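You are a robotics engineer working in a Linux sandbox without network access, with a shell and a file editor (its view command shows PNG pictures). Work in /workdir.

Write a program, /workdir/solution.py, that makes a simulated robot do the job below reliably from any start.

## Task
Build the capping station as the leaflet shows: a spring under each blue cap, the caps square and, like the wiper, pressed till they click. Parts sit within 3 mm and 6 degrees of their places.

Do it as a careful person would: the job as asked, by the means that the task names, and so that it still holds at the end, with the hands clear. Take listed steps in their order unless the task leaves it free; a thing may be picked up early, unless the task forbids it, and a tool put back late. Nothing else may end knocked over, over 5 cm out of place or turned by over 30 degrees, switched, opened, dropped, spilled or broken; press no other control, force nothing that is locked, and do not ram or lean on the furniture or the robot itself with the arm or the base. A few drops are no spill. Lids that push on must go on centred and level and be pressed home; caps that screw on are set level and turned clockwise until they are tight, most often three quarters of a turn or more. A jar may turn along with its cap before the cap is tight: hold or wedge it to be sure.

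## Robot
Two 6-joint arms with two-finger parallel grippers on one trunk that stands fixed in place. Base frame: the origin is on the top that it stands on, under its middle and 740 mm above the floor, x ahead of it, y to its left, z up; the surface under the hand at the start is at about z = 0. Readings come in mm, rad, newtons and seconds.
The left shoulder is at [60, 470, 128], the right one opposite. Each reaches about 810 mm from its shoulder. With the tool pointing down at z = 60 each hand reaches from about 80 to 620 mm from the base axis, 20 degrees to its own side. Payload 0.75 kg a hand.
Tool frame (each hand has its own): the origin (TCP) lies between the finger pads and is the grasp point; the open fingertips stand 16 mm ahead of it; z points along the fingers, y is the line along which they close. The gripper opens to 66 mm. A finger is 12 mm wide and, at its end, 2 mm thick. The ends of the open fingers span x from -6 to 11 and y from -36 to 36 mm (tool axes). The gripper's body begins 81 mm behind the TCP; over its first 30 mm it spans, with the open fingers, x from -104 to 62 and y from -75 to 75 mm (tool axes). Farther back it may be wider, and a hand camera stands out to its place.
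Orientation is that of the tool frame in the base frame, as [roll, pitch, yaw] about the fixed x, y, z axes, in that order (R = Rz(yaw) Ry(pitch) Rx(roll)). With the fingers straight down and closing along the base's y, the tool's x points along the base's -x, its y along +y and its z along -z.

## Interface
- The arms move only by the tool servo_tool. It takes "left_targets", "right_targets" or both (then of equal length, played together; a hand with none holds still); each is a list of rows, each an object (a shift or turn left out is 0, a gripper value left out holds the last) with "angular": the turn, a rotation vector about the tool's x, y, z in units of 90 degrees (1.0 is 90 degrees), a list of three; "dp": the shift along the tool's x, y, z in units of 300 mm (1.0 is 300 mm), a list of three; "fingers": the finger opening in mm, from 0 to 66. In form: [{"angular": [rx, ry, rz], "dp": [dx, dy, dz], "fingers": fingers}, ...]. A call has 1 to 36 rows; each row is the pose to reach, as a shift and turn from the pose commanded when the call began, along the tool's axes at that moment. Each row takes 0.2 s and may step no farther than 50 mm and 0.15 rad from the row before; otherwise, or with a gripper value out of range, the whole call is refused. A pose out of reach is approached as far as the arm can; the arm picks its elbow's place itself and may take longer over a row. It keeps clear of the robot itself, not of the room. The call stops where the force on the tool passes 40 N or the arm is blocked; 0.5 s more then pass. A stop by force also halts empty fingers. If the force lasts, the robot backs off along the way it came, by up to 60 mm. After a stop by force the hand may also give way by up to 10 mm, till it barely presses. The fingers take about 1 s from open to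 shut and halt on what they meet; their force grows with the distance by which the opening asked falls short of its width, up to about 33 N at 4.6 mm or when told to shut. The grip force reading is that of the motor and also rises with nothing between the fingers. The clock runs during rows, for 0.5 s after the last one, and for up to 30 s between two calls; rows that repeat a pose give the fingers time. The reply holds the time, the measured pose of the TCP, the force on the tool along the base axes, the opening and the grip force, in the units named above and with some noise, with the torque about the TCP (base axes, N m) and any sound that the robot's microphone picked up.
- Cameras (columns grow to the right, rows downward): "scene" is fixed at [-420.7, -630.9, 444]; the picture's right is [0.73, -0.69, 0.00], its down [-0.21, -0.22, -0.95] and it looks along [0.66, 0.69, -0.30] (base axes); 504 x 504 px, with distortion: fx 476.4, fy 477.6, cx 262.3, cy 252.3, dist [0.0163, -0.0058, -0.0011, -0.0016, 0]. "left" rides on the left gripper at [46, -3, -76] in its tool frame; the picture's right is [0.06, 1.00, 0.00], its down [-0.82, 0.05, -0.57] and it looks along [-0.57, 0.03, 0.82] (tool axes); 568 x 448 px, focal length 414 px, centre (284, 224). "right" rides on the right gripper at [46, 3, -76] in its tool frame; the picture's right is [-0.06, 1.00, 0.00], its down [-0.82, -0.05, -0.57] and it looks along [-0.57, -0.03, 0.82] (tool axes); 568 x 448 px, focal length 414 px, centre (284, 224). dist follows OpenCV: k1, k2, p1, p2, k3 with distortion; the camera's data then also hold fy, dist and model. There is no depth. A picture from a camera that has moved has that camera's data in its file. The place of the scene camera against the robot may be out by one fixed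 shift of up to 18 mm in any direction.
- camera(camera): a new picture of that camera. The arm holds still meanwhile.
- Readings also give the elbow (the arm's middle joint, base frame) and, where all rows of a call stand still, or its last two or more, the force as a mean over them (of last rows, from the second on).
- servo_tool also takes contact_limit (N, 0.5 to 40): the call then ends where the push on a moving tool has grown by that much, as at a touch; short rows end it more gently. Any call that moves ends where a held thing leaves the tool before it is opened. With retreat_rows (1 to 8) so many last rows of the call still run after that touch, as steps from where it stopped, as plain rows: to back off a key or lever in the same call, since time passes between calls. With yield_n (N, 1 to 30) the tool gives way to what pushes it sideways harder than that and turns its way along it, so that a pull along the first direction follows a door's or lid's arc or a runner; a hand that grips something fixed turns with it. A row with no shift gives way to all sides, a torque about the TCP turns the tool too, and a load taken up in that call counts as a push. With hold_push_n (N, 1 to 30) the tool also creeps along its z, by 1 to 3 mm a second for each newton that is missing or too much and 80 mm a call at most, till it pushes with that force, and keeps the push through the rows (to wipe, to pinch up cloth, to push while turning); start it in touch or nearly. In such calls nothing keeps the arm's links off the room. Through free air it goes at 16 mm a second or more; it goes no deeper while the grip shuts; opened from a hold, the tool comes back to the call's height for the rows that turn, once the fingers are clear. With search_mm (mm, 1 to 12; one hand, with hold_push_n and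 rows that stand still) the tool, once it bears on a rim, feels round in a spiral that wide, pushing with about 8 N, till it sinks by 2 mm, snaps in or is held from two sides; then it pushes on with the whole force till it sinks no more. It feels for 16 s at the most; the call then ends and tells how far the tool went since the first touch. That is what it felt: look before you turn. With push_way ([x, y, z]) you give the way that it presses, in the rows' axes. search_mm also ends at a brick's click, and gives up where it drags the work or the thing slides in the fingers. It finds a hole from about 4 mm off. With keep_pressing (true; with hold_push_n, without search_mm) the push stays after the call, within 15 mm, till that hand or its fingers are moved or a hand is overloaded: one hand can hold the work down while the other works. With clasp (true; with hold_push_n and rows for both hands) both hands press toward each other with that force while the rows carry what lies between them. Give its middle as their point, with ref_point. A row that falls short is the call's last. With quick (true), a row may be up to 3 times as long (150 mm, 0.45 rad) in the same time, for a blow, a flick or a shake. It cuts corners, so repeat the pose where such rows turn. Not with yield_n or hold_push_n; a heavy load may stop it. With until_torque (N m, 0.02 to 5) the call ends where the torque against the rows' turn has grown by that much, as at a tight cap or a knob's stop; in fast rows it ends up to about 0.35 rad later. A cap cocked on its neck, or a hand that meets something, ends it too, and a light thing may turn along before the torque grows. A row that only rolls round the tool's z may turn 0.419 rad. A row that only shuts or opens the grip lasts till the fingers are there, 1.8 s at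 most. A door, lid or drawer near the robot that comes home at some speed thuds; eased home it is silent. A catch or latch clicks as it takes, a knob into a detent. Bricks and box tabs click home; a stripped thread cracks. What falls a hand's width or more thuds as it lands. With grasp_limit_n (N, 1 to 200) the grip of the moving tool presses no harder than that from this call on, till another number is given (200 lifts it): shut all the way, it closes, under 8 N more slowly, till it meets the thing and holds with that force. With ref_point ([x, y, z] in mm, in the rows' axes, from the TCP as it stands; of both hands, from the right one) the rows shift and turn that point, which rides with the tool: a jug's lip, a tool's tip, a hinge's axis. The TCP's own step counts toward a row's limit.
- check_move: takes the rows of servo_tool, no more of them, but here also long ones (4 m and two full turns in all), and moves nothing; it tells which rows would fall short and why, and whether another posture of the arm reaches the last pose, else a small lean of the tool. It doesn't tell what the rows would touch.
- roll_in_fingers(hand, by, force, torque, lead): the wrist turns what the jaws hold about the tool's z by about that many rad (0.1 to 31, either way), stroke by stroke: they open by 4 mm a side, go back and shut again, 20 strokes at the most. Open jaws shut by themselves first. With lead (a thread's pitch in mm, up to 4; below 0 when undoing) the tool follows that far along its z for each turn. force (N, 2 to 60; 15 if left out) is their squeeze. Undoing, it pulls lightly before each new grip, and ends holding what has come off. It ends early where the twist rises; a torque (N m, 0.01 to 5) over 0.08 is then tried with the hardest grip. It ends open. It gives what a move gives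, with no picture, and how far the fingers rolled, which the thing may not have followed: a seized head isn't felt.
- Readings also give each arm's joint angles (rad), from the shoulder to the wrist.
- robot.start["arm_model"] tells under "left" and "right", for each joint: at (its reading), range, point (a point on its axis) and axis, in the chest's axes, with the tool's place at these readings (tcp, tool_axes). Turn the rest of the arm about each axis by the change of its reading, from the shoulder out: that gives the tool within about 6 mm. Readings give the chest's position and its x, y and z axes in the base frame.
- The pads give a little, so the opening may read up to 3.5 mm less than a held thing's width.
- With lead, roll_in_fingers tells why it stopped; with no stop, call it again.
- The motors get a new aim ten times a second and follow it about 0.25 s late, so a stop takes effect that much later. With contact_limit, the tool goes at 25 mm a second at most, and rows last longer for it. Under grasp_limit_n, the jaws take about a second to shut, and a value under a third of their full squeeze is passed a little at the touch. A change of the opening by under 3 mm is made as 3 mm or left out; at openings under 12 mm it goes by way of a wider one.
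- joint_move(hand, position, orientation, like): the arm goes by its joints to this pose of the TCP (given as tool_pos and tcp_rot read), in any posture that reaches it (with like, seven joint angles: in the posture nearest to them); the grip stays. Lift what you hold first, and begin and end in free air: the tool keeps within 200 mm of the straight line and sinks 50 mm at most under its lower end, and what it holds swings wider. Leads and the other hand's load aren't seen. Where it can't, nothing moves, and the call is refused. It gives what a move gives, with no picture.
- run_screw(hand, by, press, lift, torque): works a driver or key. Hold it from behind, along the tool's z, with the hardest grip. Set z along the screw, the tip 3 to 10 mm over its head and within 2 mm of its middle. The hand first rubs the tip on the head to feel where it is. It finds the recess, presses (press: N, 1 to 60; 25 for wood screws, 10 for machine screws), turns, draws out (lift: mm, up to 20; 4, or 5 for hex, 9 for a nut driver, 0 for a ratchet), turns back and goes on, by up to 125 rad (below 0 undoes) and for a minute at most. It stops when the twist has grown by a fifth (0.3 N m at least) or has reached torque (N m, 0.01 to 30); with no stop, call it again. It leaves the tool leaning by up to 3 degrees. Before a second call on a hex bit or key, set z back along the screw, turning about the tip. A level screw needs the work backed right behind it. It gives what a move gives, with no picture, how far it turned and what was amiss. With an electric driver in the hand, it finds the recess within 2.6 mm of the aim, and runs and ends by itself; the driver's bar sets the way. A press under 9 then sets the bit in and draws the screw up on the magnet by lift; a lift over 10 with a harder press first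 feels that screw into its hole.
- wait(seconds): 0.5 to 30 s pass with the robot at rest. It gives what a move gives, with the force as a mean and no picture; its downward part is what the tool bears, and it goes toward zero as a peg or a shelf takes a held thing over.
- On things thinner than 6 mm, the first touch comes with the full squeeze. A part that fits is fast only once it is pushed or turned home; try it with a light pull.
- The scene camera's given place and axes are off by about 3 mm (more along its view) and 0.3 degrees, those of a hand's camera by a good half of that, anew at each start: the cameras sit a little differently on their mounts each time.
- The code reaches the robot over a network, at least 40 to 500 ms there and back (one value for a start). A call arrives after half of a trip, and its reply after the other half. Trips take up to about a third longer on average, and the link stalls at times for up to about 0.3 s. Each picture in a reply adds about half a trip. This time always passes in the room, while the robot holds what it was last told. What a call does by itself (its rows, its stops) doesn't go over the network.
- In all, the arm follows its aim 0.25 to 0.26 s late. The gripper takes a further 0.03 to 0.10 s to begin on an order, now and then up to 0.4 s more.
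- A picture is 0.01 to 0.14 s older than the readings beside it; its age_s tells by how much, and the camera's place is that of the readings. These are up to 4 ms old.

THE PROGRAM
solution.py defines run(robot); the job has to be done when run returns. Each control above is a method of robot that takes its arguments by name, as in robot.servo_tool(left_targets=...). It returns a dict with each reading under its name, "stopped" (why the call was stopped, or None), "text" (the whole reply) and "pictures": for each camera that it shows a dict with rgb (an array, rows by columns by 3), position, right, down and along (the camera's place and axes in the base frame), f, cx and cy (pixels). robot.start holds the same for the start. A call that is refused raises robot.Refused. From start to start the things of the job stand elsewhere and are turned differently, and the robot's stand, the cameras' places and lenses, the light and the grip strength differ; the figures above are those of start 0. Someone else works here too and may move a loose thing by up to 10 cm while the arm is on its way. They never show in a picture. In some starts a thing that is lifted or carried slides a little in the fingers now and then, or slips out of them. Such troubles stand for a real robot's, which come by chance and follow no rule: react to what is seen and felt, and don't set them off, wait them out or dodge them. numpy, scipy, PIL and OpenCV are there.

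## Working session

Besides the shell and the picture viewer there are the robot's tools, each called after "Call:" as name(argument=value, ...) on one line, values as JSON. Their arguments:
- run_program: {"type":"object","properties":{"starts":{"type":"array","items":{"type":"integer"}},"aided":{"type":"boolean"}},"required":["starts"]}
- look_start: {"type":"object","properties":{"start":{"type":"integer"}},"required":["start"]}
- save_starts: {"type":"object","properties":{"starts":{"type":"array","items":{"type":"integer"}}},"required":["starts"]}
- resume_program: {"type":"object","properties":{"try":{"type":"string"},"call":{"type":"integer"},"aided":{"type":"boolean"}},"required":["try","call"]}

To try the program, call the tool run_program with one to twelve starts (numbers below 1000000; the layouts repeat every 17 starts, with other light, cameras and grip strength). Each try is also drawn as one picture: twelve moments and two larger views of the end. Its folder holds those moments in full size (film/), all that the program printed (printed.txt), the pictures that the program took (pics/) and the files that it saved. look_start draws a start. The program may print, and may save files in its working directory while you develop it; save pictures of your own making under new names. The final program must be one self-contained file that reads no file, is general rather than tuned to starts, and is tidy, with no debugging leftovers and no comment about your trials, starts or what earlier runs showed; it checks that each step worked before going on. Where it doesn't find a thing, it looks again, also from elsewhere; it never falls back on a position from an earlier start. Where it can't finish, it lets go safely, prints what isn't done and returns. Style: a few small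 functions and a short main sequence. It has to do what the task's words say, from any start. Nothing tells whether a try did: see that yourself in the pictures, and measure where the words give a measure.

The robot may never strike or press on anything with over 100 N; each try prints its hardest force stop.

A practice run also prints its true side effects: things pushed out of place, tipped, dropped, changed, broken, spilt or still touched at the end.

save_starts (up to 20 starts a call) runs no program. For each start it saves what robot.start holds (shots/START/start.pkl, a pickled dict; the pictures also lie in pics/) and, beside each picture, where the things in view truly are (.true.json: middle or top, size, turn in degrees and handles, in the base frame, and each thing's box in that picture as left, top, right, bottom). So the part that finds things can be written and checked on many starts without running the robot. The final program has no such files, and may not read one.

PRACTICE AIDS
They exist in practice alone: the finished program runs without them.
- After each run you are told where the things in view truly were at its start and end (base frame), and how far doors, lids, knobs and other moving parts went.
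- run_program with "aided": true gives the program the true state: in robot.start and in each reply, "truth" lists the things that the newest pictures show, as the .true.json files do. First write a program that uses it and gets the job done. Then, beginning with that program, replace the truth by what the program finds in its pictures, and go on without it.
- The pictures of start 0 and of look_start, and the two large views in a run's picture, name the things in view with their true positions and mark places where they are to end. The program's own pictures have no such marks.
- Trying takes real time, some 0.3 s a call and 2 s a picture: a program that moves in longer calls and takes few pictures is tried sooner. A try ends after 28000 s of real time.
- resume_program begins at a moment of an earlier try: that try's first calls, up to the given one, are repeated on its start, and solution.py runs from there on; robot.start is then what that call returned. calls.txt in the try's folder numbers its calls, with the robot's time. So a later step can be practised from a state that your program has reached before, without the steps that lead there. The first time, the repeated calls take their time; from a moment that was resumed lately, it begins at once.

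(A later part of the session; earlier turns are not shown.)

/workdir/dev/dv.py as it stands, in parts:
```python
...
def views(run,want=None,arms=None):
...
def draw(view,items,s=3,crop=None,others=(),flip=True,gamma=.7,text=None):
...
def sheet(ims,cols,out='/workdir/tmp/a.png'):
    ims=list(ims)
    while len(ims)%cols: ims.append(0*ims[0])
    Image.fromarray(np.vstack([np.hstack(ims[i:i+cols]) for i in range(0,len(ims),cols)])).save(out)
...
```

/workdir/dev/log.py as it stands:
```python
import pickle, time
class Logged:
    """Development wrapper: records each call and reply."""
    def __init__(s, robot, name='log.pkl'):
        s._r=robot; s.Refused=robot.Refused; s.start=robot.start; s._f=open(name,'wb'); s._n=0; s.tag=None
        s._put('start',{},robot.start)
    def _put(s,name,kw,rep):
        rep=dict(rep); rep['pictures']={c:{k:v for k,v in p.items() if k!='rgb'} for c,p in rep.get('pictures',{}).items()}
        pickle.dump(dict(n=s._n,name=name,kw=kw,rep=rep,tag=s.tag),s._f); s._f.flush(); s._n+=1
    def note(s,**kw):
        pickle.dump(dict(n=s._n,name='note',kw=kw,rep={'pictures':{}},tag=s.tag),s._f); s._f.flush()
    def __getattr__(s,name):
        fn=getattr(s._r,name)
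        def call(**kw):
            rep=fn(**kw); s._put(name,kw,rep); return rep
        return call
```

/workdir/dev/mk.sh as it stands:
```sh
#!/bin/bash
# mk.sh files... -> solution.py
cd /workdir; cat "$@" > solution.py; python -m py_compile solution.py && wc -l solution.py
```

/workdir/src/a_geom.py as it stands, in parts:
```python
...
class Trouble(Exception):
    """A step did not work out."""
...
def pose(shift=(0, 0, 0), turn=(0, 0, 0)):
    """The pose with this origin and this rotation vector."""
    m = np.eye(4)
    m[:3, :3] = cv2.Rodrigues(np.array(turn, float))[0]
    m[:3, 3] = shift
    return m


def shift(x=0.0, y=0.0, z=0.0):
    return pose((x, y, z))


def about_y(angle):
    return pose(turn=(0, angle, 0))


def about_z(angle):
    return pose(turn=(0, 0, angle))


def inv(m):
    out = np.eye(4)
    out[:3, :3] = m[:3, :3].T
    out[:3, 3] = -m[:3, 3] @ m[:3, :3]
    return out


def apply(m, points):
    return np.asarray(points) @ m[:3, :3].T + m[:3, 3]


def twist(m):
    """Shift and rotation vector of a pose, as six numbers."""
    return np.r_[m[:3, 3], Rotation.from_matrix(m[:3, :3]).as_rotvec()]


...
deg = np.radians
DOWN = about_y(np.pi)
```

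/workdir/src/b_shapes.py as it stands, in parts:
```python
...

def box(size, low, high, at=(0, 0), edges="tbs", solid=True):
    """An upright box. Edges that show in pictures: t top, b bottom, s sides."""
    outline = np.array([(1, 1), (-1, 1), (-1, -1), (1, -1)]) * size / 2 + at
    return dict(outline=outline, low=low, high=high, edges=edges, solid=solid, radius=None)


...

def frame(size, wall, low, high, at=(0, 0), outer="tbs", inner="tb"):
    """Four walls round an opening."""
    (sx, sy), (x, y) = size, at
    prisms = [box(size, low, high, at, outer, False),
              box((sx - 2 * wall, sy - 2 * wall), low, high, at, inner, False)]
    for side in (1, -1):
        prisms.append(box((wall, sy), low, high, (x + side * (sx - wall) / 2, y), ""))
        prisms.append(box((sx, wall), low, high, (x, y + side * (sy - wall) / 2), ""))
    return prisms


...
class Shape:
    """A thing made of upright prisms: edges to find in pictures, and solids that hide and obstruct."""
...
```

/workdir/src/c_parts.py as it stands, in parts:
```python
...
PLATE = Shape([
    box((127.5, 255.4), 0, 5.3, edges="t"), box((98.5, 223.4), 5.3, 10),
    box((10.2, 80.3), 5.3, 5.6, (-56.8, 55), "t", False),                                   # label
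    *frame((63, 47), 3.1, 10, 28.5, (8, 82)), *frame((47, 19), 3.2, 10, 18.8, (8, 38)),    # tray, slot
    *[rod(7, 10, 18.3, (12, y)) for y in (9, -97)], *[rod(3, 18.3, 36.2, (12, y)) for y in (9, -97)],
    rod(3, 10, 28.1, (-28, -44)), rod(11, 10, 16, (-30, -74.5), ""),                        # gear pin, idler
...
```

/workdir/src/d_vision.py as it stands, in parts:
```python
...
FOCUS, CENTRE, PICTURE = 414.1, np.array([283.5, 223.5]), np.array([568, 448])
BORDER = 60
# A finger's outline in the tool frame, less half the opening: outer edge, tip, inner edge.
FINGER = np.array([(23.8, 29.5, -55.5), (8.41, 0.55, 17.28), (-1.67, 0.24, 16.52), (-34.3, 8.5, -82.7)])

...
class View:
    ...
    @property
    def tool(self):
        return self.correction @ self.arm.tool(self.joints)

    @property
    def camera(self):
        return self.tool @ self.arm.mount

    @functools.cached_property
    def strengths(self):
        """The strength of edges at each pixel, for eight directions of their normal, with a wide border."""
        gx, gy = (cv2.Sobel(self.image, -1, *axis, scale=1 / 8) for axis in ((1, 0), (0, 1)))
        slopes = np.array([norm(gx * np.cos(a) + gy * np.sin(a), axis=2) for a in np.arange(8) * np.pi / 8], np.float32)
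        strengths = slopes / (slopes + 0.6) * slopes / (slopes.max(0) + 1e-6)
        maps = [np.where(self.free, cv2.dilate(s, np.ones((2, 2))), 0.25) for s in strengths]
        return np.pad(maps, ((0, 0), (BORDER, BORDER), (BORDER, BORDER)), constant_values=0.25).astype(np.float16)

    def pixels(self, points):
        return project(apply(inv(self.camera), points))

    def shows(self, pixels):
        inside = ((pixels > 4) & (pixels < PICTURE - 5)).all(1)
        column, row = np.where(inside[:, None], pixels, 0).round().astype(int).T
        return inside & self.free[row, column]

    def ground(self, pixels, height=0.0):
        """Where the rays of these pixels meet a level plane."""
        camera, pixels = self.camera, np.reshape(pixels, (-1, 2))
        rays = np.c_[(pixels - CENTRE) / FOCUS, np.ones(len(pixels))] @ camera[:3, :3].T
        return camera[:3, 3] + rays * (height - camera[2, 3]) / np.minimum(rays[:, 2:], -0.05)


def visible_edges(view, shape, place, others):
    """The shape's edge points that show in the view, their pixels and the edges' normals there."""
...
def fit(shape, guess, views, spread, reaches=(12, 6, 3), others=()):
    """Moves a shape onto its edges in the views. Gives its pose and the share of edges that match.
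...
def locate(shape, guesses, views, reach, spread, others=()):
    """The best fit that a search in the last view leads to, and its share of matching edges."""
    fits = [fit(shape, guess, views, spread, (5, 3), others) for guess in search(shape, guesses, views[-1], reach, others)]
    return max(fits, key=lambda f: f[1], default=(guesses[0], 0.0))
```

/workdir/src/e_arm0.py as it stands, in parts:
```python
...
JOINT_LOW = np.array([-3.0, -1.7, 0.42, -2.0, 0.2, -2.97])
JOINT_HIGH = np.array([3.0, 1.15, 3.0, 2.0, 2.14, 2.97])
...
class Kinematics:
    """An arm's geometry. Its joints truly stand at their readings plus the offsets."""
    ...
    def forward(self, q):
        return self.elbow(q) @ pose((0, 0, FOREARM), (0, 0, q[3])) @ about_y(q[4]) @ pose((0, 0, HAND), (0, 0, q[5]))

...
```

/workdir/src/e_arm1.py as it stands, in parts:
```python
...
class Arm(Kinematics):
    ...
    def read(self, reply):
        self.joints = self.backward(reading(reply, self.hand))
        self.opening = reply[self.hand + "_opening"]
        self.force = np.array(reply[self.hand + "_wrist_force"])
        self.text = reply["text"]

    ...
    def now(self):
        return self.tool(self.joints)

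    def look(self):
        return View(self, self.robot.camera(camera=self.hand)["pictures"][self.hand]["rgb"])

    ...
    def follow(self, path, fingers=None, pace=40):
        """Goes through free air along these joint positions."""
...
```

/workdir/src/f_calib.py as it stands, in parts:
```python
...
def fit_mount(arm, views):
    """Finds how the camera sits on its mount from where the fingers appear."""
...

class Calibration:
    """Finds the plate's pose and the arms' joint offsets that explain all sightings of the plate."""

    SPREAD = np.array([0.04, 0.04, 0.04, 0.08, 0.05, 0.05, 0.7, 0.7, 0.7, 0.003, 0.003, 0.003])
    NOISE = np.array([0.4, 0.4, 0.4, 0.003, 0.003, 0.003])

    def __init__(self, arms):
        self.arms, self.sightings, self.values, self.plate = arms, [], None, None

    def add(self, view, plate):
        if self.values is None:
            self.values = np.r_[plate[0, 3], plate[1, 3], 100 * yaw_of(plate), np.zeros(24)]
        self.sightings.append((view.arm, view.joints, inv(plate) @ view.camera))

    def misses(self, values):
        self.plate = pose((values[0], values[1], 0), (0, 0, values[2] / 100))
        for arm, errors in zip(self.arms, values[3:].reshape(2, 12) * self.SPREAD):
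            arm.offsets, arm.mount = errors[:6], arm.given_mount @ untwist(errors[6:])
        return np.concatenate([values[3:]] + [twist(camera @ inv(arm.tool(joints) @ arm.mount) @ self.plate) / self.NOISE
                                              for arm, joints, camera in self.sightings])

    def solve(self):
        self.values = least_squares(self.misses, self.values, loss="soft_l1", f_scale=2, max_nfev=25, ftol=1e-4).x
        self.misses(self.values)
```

View /workdir/tmp/a.png

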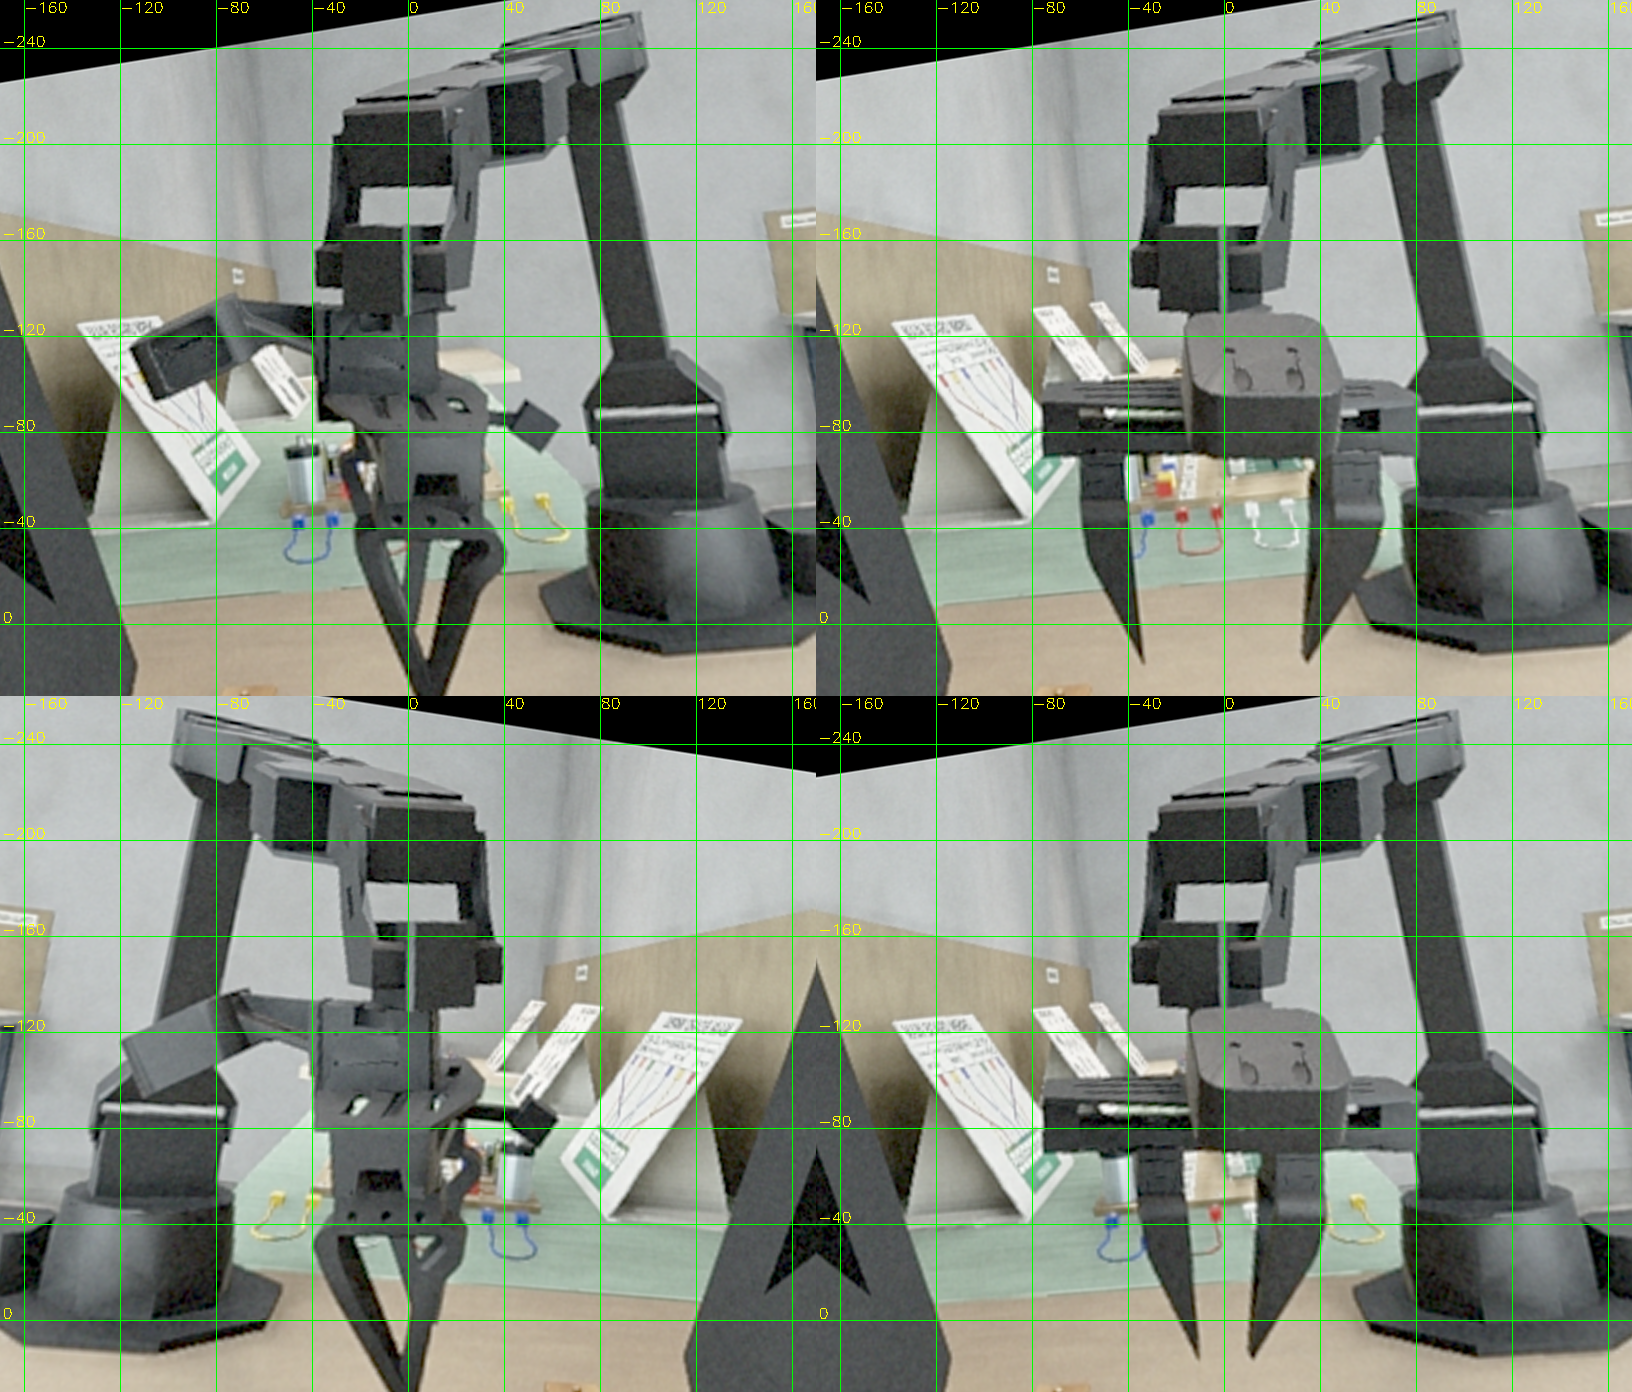

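```bash
cd /workdir; python - <<'E'
s=open('src/b_shapes.py').read()
a=s.index('def box('); b=s.index('def frame(')
s=s[:a]+'''def prism(outline, low, high, edges="", solid=True, radius=None):
    """An upright prism. Edges that show in pictures: t top, b bottom, s sides."""
    return dict(outline=np.array(outline, float), low=low, high=high, edges=edges, solid=solid, radius=radius)


def box(size, low, high, at=(0, 0), edges="tbs", solid=True):
    return prism(np.array([(1, 1), (-1, 1), (-1, -1), (1, -1)]) * size / 2 + at, low, high, edges, solid)


def rod(radius, low, high, at=(0, 0), edges="tbs", solid=True):
    angles = np.arange(16) * np.pi / 8
    return prism(1.013 * radius * np.c_[np.cos(angles), np.sin(angles)] + at, low, high, edges, solid, radius)


def teeth(count, root, tip, high):
    angles = (np.arange(count)[:, None] + (-0.36, -0.13, 0.13, 0.36)).ravel() * 2 * np.pi / count
    radii = np.tile((root, tip, tip, root), count)
    return prism(np.c_[radii * np.cos(angles), radii * np.sin(angles)], 0, high, "t", False)


'''+s[b:]
s+='''

class Thing:
    """A shape at a place in the room."""

    def __init__(self, shape, place):
        self.shape, self.pose = shape, place

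    def distance(self, points):
        """How far the points are from it; a lower bound for those that are far away."""
        local = apply(inv(self.pose), points)
        gaps = np.maximum(self.shape.corners.min(0) - local, local - self.shape.corners.max(0)).max(1)
        near = gaps < 40
        if near.any():
            gaps[near] = self.shape.distance(local[near])
        return gaps
'''
open('src/b_shapes.py','w').write(s)
s=open('src/d_vision.py').read()
s=s.replace('''    def pixels(self, points):''','''    @functools.cached_property
    def logs(self):
        return np.log(cv2.GaussianBlur(self.rgb.astype(np.float32), (0, 0), 1.0) + 6).transpose(2, 0, 1)

    def table_tint(self):
        r, g, b = self.logs
        tan = self.free & (r - b > 0.28) & (r - b < 0.8) & (r > g) & (g > 3.5)
        return np.c_[(r - g)[tan], (b - g)[tan]][::50]

    @functools.cached_property
    def colours(self):
        """Redness and blueness (0 for grey), lightness (0 for the table's), and where the table shows."""
        r, g, b = self.logs
        red, blue = r - g - self.arm.tint[0], b - g - self.arm.tint[1]
        table = self.free & (np.hypot(red - TABLE_COLOUR[0], blue - TABLE_COLOUR[1]) < 0.13)
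        return red, blue, g - (np.percentile(g[table], 70) if table.sum() > 500 else 4.8), table

    def pixels(self, points):''')
s=s.replace("BORDER = 60\n","BORDER = 60\nTABLE_COLOUR = np.array([0.175, -0.25])  # log(red / green) and log(blue / green) under white light\n")
s+='''

def blobs(mask, smallest, joined=5):
    """The outlines of the mask's patches, largest first."""
    mask = cv2.morphologyEx(mask.astype(np.uint8), cv2.MORPH_OPEN, np.ones((2, 2)))
    mask = cv2.morphologyEx(mask, cv2.MORPH_CLOSE, cv2.getStructuringElement(cv2.MORPH_ELLIPSE, (joined, joined)))
    outlines = cv2.findContours(mask, cv2.RETR_EXTERNAL, cv2.CHAIN_APPROX_NONE)[0]
    return [o[:, 0] for o in sorted(outlines, key=cv2.contourArea, reverse=True) if cv2.contourArea(o) >= smallest]


def footprint(points):
    """Pose (x along the short side), width and length of the least rectangle round the points."""
    middle, (a, b), angle = cv2.minAreaRect(points[:, :2].astype(np.float32))
    return pose((*middle, 0), (0, 0, deg(angle + 90 * (a > b)))), min(a, b), max(a, b)
'''
open('src/d_vision.py','w').write(s)
s=open('src/f_calib.py').read()
s=s.replace('''class Calibration:''','''def find_plate(view):
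    """The plate's pose and the share of its edges that match, from a view that may be degrees off."""
    red, blue, light, _ = view.colours
    best = None, 0.0
    for outline in blobs(view.free & (blue - red > -0.12) & (light > -1.7) & (light < 0.5), 9000)[:2]:
        place, width, length = footprint(view.ground(outline, 5))
        if not (100 < width < 190 and 170 < length < 340):
            continue
        for turn, dx, dy in itertools.product((0, np.pi), (-7, 7), {-9, 9, (length - 255) / 2, (255 - length) / 2}):
            found = fit(PLATE, place @ pose((dx, dy, 0), (0, 0, turn)), [view], (12, 12, 15, 0.07, 0.07, 0.07), (24, 12, 6, 3))
            best = max(best, found, key=lambda f: f[1])
            if best[1] > 0.72:
                return best
    return best


class Calibration:''')
open('src/f_calib.py','w').write(s)
E
cat > tmp/t4.py <<'E'
import sys,time; sys.path.insert(0,'/workdir/dev')
from dv import *
arms,V=views('008'); ims=[]
for a in arms.values():
    W=[v for v in V if v.arm is a]; a.tint=np.median(np.vstack([v.table_tint() for v in W]),0)-TABLE_COLOUR; fit_mount(a,W)
    for v in W:
        t=time.time(); p,sc=find_plate(v); print(v.file[-13:],sc,None if p is None else twist(p),round(time.time()-t,1))
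        if p is not None: ims.append(draw(v,[(PLATE,p)],1))
sheet(ims,3)
E
python tmp/t4.py
```

```text
/005_left.png 0.0 None 0.0
/008_left.png 0.0 None 0.0
/010_left.png 0.0 None 0.0
/013_left.png 0.8075927523727351 [264.42  14.71   0.86  -0.05   0.04   0.04] 0.1
/015_left.png 0.0 None 0.0
/017_left.png 0.7997997997997998 [274.03  12.25   8.58  -0.05   0.02   0.04] 0.1
021_right.png 0.0 None 0.0
023_right.png 0.0 None 0.0
026_right.png 0.0 None 0.0
028_right.png 0.8328197226502311 [248.34  30.6    1.85   0.06   0.12  -0.07] 0.6
031_right.png 0.7287234042553191 [247.17  11.87 -14.1    0.03   0.12  -0.07] 0.4
033_right.png 0.8503401360544217 [260.26  38.32  15.7    0.08   0.1   -0.07] 0.5
```

```bash
cd /workdir; cat > src/g_room.py <<'E'


# ---------------------------------------------------------------- keeping clear of things

# Sections of a finger: z, least and greatest x, and inner and outer y beyond half the opening.
FINGER_SECTIONS = [(17.3, -2, 8.5, 0, 1.5), (11, -4, 10, 0.3, 3.5), (5, -6, 11, 0.5, 5.5), (-2, -8, 13, 1, 8),
                   (-10, -11, 15, 2, 12), (-20, -17, 17.5, 3, 17), (-35, -27, 27, 3, 26), (-53, -22, 22, 3, 28)]
# Rail, camera, bracket and wrist, as boxes in the tool frame.
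HAND_BOXES = [((-36, 26), (-76, 76), (-104, -71)), ((40, 63), (-12, 12), (-94, -70)),
              ((-117, -40), (-24, 24), (-136, -94)), ((-40, 30), (-35, 35), (-225, -104))]
READY = np.array([0, -0.17, 1.67, 0, 1.64, 0])  # a raised posture, good for swinging round


@functools.cache
def hand_points(opening):
    """Points on the hand in the tool frame; the fourth column is the distance that each has to keep."""
    points = [(x, side * (y + opening / 2), z, 0.07 * (17.3 - z))
              for z, x0, x1, *ys in FINGER_SECTIONS for x in np.linspace(x0, x1, 3) for y in ys for side in (1, -1)]
    for spans in HAND_BOXES:
        points += itertools.product(*[np.linspace(a, b, 2 + (b - a) // 40) for a, b in spans], [8])
    return np.array(points)


class Room:
    """What is known of the table and of the things on it."""

    def __init__(self, arms):
        self.plate, self.parts = None, []
        self.fixtures = [Thing(Shape([rod(50, 0, 50), rod(38, 50, 130)]), np.eye(4)),
                         Thing(Shape([rod(22, 0, 900)]), pose((0, 0, 90), (0, -0.2, 0)))]
        self.fixtures += [Thing(Shape([rod(110, 0, 22), rod(62, 22, 130)]), shift(*arm.shoulder[:2])) for arm in arms]

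    def things(self, but=None):
        return [t for t in [self.plate, *self.fixtures, *self.parts] if t and t is not but]

    def clearance(self, arm, joints, opening, load=None, but=None):
        """The least distance of the arm, and of a load given as points in the tool frame, from everything."""
        points = hand_points(round(opening))
        if load is not None:
            points = np.vstack([points, np.c_[load, np.zeros(len(load))]])
        elbow = arm.elbow(joints + arm.offsets)[:3, 3]
        spots, keep = np.vstack([apply(arm.tool(joints), points[:, :3]), elbow]), np.r_[points[:, 3], 50]
        gaps = np.min([spots[:, 2]] + [thing.distance(spots) for thing in self.things(but)], axis=0)
        return (gaps - keep).min()

    def route(self, arm, goal, opening):
        """A way through free air to the goal, as low as it can be."""
        load = arm.held.outline() if arm.held else None
        measure = functools.partial(self.clearance, arm, opening=max(opening, arm.opening), load=load, but=arm.held)
        need = min(15, measure(arm.joints) - 3, measure(goal) - 3)
        raised = np.array([0, 1, 1, 1, 1, 0])
        for up, down in sorted(itertools.product((0, 0.12, 0.3, 0.6, 1), repeat=2), key=sum):
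            path = [q + k * raised * (READY - q) for q, k in ((arm.joints, up), (goal, down)) if k] + [goal]
            legs = list(zip([arm.joints] + path, path))
            if all(measure(q) > need for a, b in legs for q in np.linspace(a, b, 3 + int(20 * abs(a - b).max()))):
                return path
        raise Trouble(f"no free way for the {arm.hand} arm")


def reachable(joints):
    return bool((joints > JOINT_LOW).all() and (joints < JOINT_HIGH).all())


def gaze(point, heading, tilt, distance):
    """The tool pose at which the point shows clear of the fingers, so far from the camera."""
    return pose(point, (0, 0, heading)) @ about_y(tilt) @ DOWN @ shift(0.33 * distance - 46, 0, 76 - 0.94 * distance)
E
cat > src/i_station0.py <<'E'


# ---------------------------------------------------------------- the job

# Survey poses: swing toward the middle (degrees), distance from the shoulder, height, tilt (degrees).
SURVEY = [(0, 250, 265, 27), (15, 330, 225, 5), (30, 250, 265, 27), (45, 420, 225, 5),
          (72, 420, 225, 5), (90, 250, 265, 27), (60, 250, 265, 27)]
# Looks at the plate: spot on it, heading from the arm's own (degrees), tilt (degrees), distance.
PLATE_LOOKS = [((0, 40), 0, 0, 190), ((0, -40), 0, -20, 170), ((0, 0), 80, 0, 170), ((0, 0), 155, 10, 200),
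               ((0, 50), 40, 25, 170), ((0, 0), -80, 0, 170), ((0, 0), -155, 10, 200), ((0, -40), -30, -10, 230)]


class Cell:
    """The two arms, and what they know of the room."""

    def __init__(self, robot):
        self.arms = [Arm(robot, "left"), Arm(robot, "right")]
        self.room, self.calibration = Room(self.arms), Calibration(self.arms)

    def move(self, arm, goal, opening=None):
        """Takes the arm to these joint positions, once the other arm is out of the way."""
        for other in self.arms:
            if other is not arm and other.side * other.now[1, 3] < 400:
                other.follow(self.room.route(other, READY, other.opening))
        arm.follow(self.room.route(arm, goal, arm.opening if opening is None else opening), opening,
                   20 if arm.held else 40)

    def sweep(self, arm, extra_swing=0):
        """Pictures of the arm's half of the table from high above."""
        views = []
        for swing, out, height, tilt in SURVEY:
            tool = (pose(arm.shoulder * (1, 1, 0), (0, 0, -arm.side * deg(swing + extra_swing)))
                    @ pose((out, 0, height), (0, deg(tilt), 0)) @ DOWN)
            self.move(arm, arm.solve(tool), 66)
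            views.append(arm.look())
        return views

    def sight_plate(self, views):
        """Adds the views that show enough of the plate to the calibration."""
        for view in views:
            guess, _ = locate(PLATE, [self.calibration.plate], [view], 30, (4, 4, 4, 0.02, 0.02, 0.02))
            found, match = fit(PLATE, guess, [view], (9, 9, 9, 0.05, 0.05, 0.05), (6, 3))
            if match > 0.6 and len(visible_edges(view, PLATE, found, ())[0]) > 250:
                self.calibration.add(view, found)
                self.calibration.solve()
        self.room.plate = Thing(PLATE, self.calibration.plate)

    def first_look(self, arm):
        """Sweeps the table till the plate is seen, and calibrates the arm roughly on it."""
        for extra_swing in (0, 14, -8):
            views = self.sweep(arm, extra_swing)
            arm.tint = np.median(np.vstack([view.table_tint() for view in views]), axis=0) - TABLE_COLOUR
            fit_mount(arm, views)
            sightings = [(view, *find_plate(view)) for view in views]
            for view, place, match in sightings:
                if match > 0.6:
                    self.calibration.add(view, place)
            if any(match > 0.6 for _, _, match in sightings):
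                self.calibration.solve()
                self.sight_plate([view for view, _, match in sightings if match <= 0.6])
                return views
        raise Trouble("the base plate was not found")

    def calibrate(self, arm):
        for (x, y), heading, tilt, distance in PLATE_LOOKS:
            spot = apply(self.room.plate.pose, (x, y * arm.side, 10))
            dx, dy, _ = spot - arm.shoulder
            goal = arm.solve(gaze(spot, np.arctan2(dy, dx) + deg(heading), deg(tilt), distance))
            if reachable(goal) and self.room.clearance(arm, goal, 66) > 20:
                self.move(arm, goal, 66)
                self.sight_plate([arm.look()])
E
cat > dev/exp6.py <<'E'
def run(robot):
    np.set_printoptions(precision=1,suppress=True,linewidth=200)
    robot=Logged(robot); c=Cell(robot); truth={}
    class Spy:
        def __getattr__(s,n): return getattr(robot,n)
        def camera(s,**kw):
            r=robot.camera(**kw)
            for t in r.get('truth',[]): truth[t['name'],tuple(np.round(np.array(t['centre'])/15))]=t
            return r
    for a in c.arms: a.robot=Spy()
    robot.tag='survey'
    for a in c.arms: c.first_look(a)
    for t in truth.values():
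        P=pose([*t['centre'][:2],0],(0,0,deg(t['yaw'])))
        if 'leaf' in t['name']: c.room.fixtures+=[Thing(Shape([prism([(-97,0),(97,0),(44,265)],-210,210)]),P@about_z(np.pi/2)@pose(turn=(np.pi/2,0,0))),Thing(Shape([box((100,2000),0,900)]),shift(t['centre'][0]+150))]
        else: c.room.parts.append(Thing(Shape([box(t['size'][:2],0,t['foot_top_z'][1])]),P))
    c.room.fixtures.append(Thing(Shape([box((3000,100),0,900)]),shift(0,625)))
    robot.tag='plate'
    for a in c.arms: c.calibrate(a)
    K=c.calibration; print(len(K.sightings),K.values[:3],(K.misses(K.values)[24:].reshape(-1,6)*K.NOISE*[1,1,1,57,57,57]).std(0))
    for a in c.arms:
        for t in sorted(truth.values(),key=lambda t:t['centre'][0]):
            if t['name'] in('station leaflet',) or t['centre'][1]*a.side<-20: continue
            robot.tag=(t['name'],t['centre']); p=np.array(t['centre']); dx,dy,_=p-a.shoulder
            for tilts,d,off in(((0,-15,15),160,0),((0,15,-15),135,90)):
                C=[(a.solve(gaze(p,np.arctan2(dy,dx)+deg(h+off),deg(tl),d+(40 if t['size'][0]>100 else 0))),abs(tl)*5+abs(h)*.2) for tl in tilts for h in range(-180,180,30)]
                C=[x for x in sorted(C,key=lambda x:x[1]) if reachable(x[0]) and c.room.clearance(a,x[0],66)>12]
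                if not C: print('no view',t['name'],p); continue
                try: c.move(a,C[0][0],66); a.look()
                except Trouble as e: print(t['name'],e)
    c.move(c.arms[1],READY)
E
dev/mk.sh src/*.py dev/log.py dev/exp6.py; python - <<'E'
import sys; sys.path.insert(0,'/workdir/dev')
from dv import *
k=Kinematics(pickle.load(open('shots/0/start.pkl','rb')),'left'); print(k.forward(READY))
E
```

```text
711 solution.py
[[ -1.     0.     0.   367.45]
 [  0.     1.     0.   470.  ]
 [ -0.     0.    -1.   255.16]
 [  0.     0.     0.     1.  ]]
```

Call:
run_program(starts=[17], aided=true)

```text
start 17: the program ran to its end; ended at 333 s after 128 calls; force stops 0; side effects: none; picture: runs/010_start17/film.png
truly, at the start (base frame, mm): lift gear middle [144.0, -7.0, 11.0], turned -115.0 degrees; waste ink pad middle [435.0, 43.0, 17.0], turned -146.0 degrees; spittoon funnel middle [127.0, 322.0, 15.0], turned 64.0 degrees; cap sled middle [84.0, 102.0, 17.0], turned -99.0 degrees; cap spring middle [264.0, 204.0, 8.0], turned 101.0 degrees; cap spring middle [255.0, -128.0, 8.0], turned -20.0 degrees; cap spring middle [423.0, -57.0, 8.0], turned 28.0 degrees; cap spring middle [365.0, -93.0, 8.0], turned 170.0 degrees; nozzle wiper middle [342.0, 280.0, 16.0], turned 140.0 degrees; nozzle cap middle [288.0, -259.0, 9.0], turned 89.0 degrees; nozzle cap middle [427.0, -114.0, 9.0], turned 60.0 degrees; nozzle cap middle [507.0, -270.0, 9.0], turned 34.0 degrees; nozzle cap middle [222.0, -195.0, 9.0], turned -78.0 degrees; peg strip middle [375.0, -255.0, 8.0], turned -90.0 degrees; station leaflet middle [619.0, 59.0, 133.0], turned -87.0 degrees
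truly, at the end (base frame, mm): lift gear middle [144.0, -7.0, 11.0], turned -115.0 degrees; waste ink pad middle [435.0, 43.0, 17.0], turned -146.0 degrees; spittoon funnel middle [127.0, 322.0, 15.0], turned 64.0 degrees; cap sled middle [84.0, 102.0, 17.0], turned -99.0 degrees; cap spring middle [264.0, 204.0, 8.0], turned 101.0 degrees; cap spring middle [255.0, -128.0, 8.0], turned -20.0 degrees; cap spring middle [498.0, -83.0, 8.0], turned 26.0 degrees; cap spring middle [365.0, -93.0, 8.0], turned 170.0 degrees; nozzle wiper middle [342.0, 280.0, 16.0], turned 140.0 degrees; nozzle cap middle [288.0, -259.0, 9.0], turned 89.0 degrees; nozzle cap middle [427.0, -114.0, 9.0], turned 60.0 degrees; nozzle cap middle [507.0, -270.0, 9.0], turned 34.0 degrees; nozzle cap middle [222.0, -195.0, 9.0], turned -78.0 degrees; peg strip middle [375.0, -255.0, 8.0], turned -90.0 degrees
22 [274.9  23.5   0.5] [0.5 0.8 0.9 0.3 0.2 0.1]
```

```bash
cd /workdir && ls && wc -l src/* dev/* && ls runs
```

```text
__pycache__
dev
pics
runs
shots
solution.py
src
start0
tmp
   63 src/a_geom.py
  107 src/b_shapes.py
   14 src/c_parts.py
  183 src/d_vision.py
   46 src/e_arm0.py
   55 src/e_arm1.py
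   59 src/f_calib.py
   66 src/g_room.py
   71 src/i_station0.py
   11 dev/armx.py
   38 dev/ba_finger.py
   19 dev/ba_part.py
   52 dev/ba_plate.py
   24 dev/base0.py
   12 dev/cal0.py
   28 dev/cal1.py
   36 dev/dv.py
   42 dev/exp1.py
   36 dev/exp2.py
   30 dev/exp3.py
   28 dev/exp4.py
    5 dev/exp5.py
   31 dev/exp6.py
   37 dev/kin.py
   16 dev/log.py
    3 dev/mk.sh
   26 dev/rd.py
  105 dev/vis0.py
 1243 total
002_start1
003_start0
004_start0
005_start0
006_start0
008_start0
009_start0
010_start17
```

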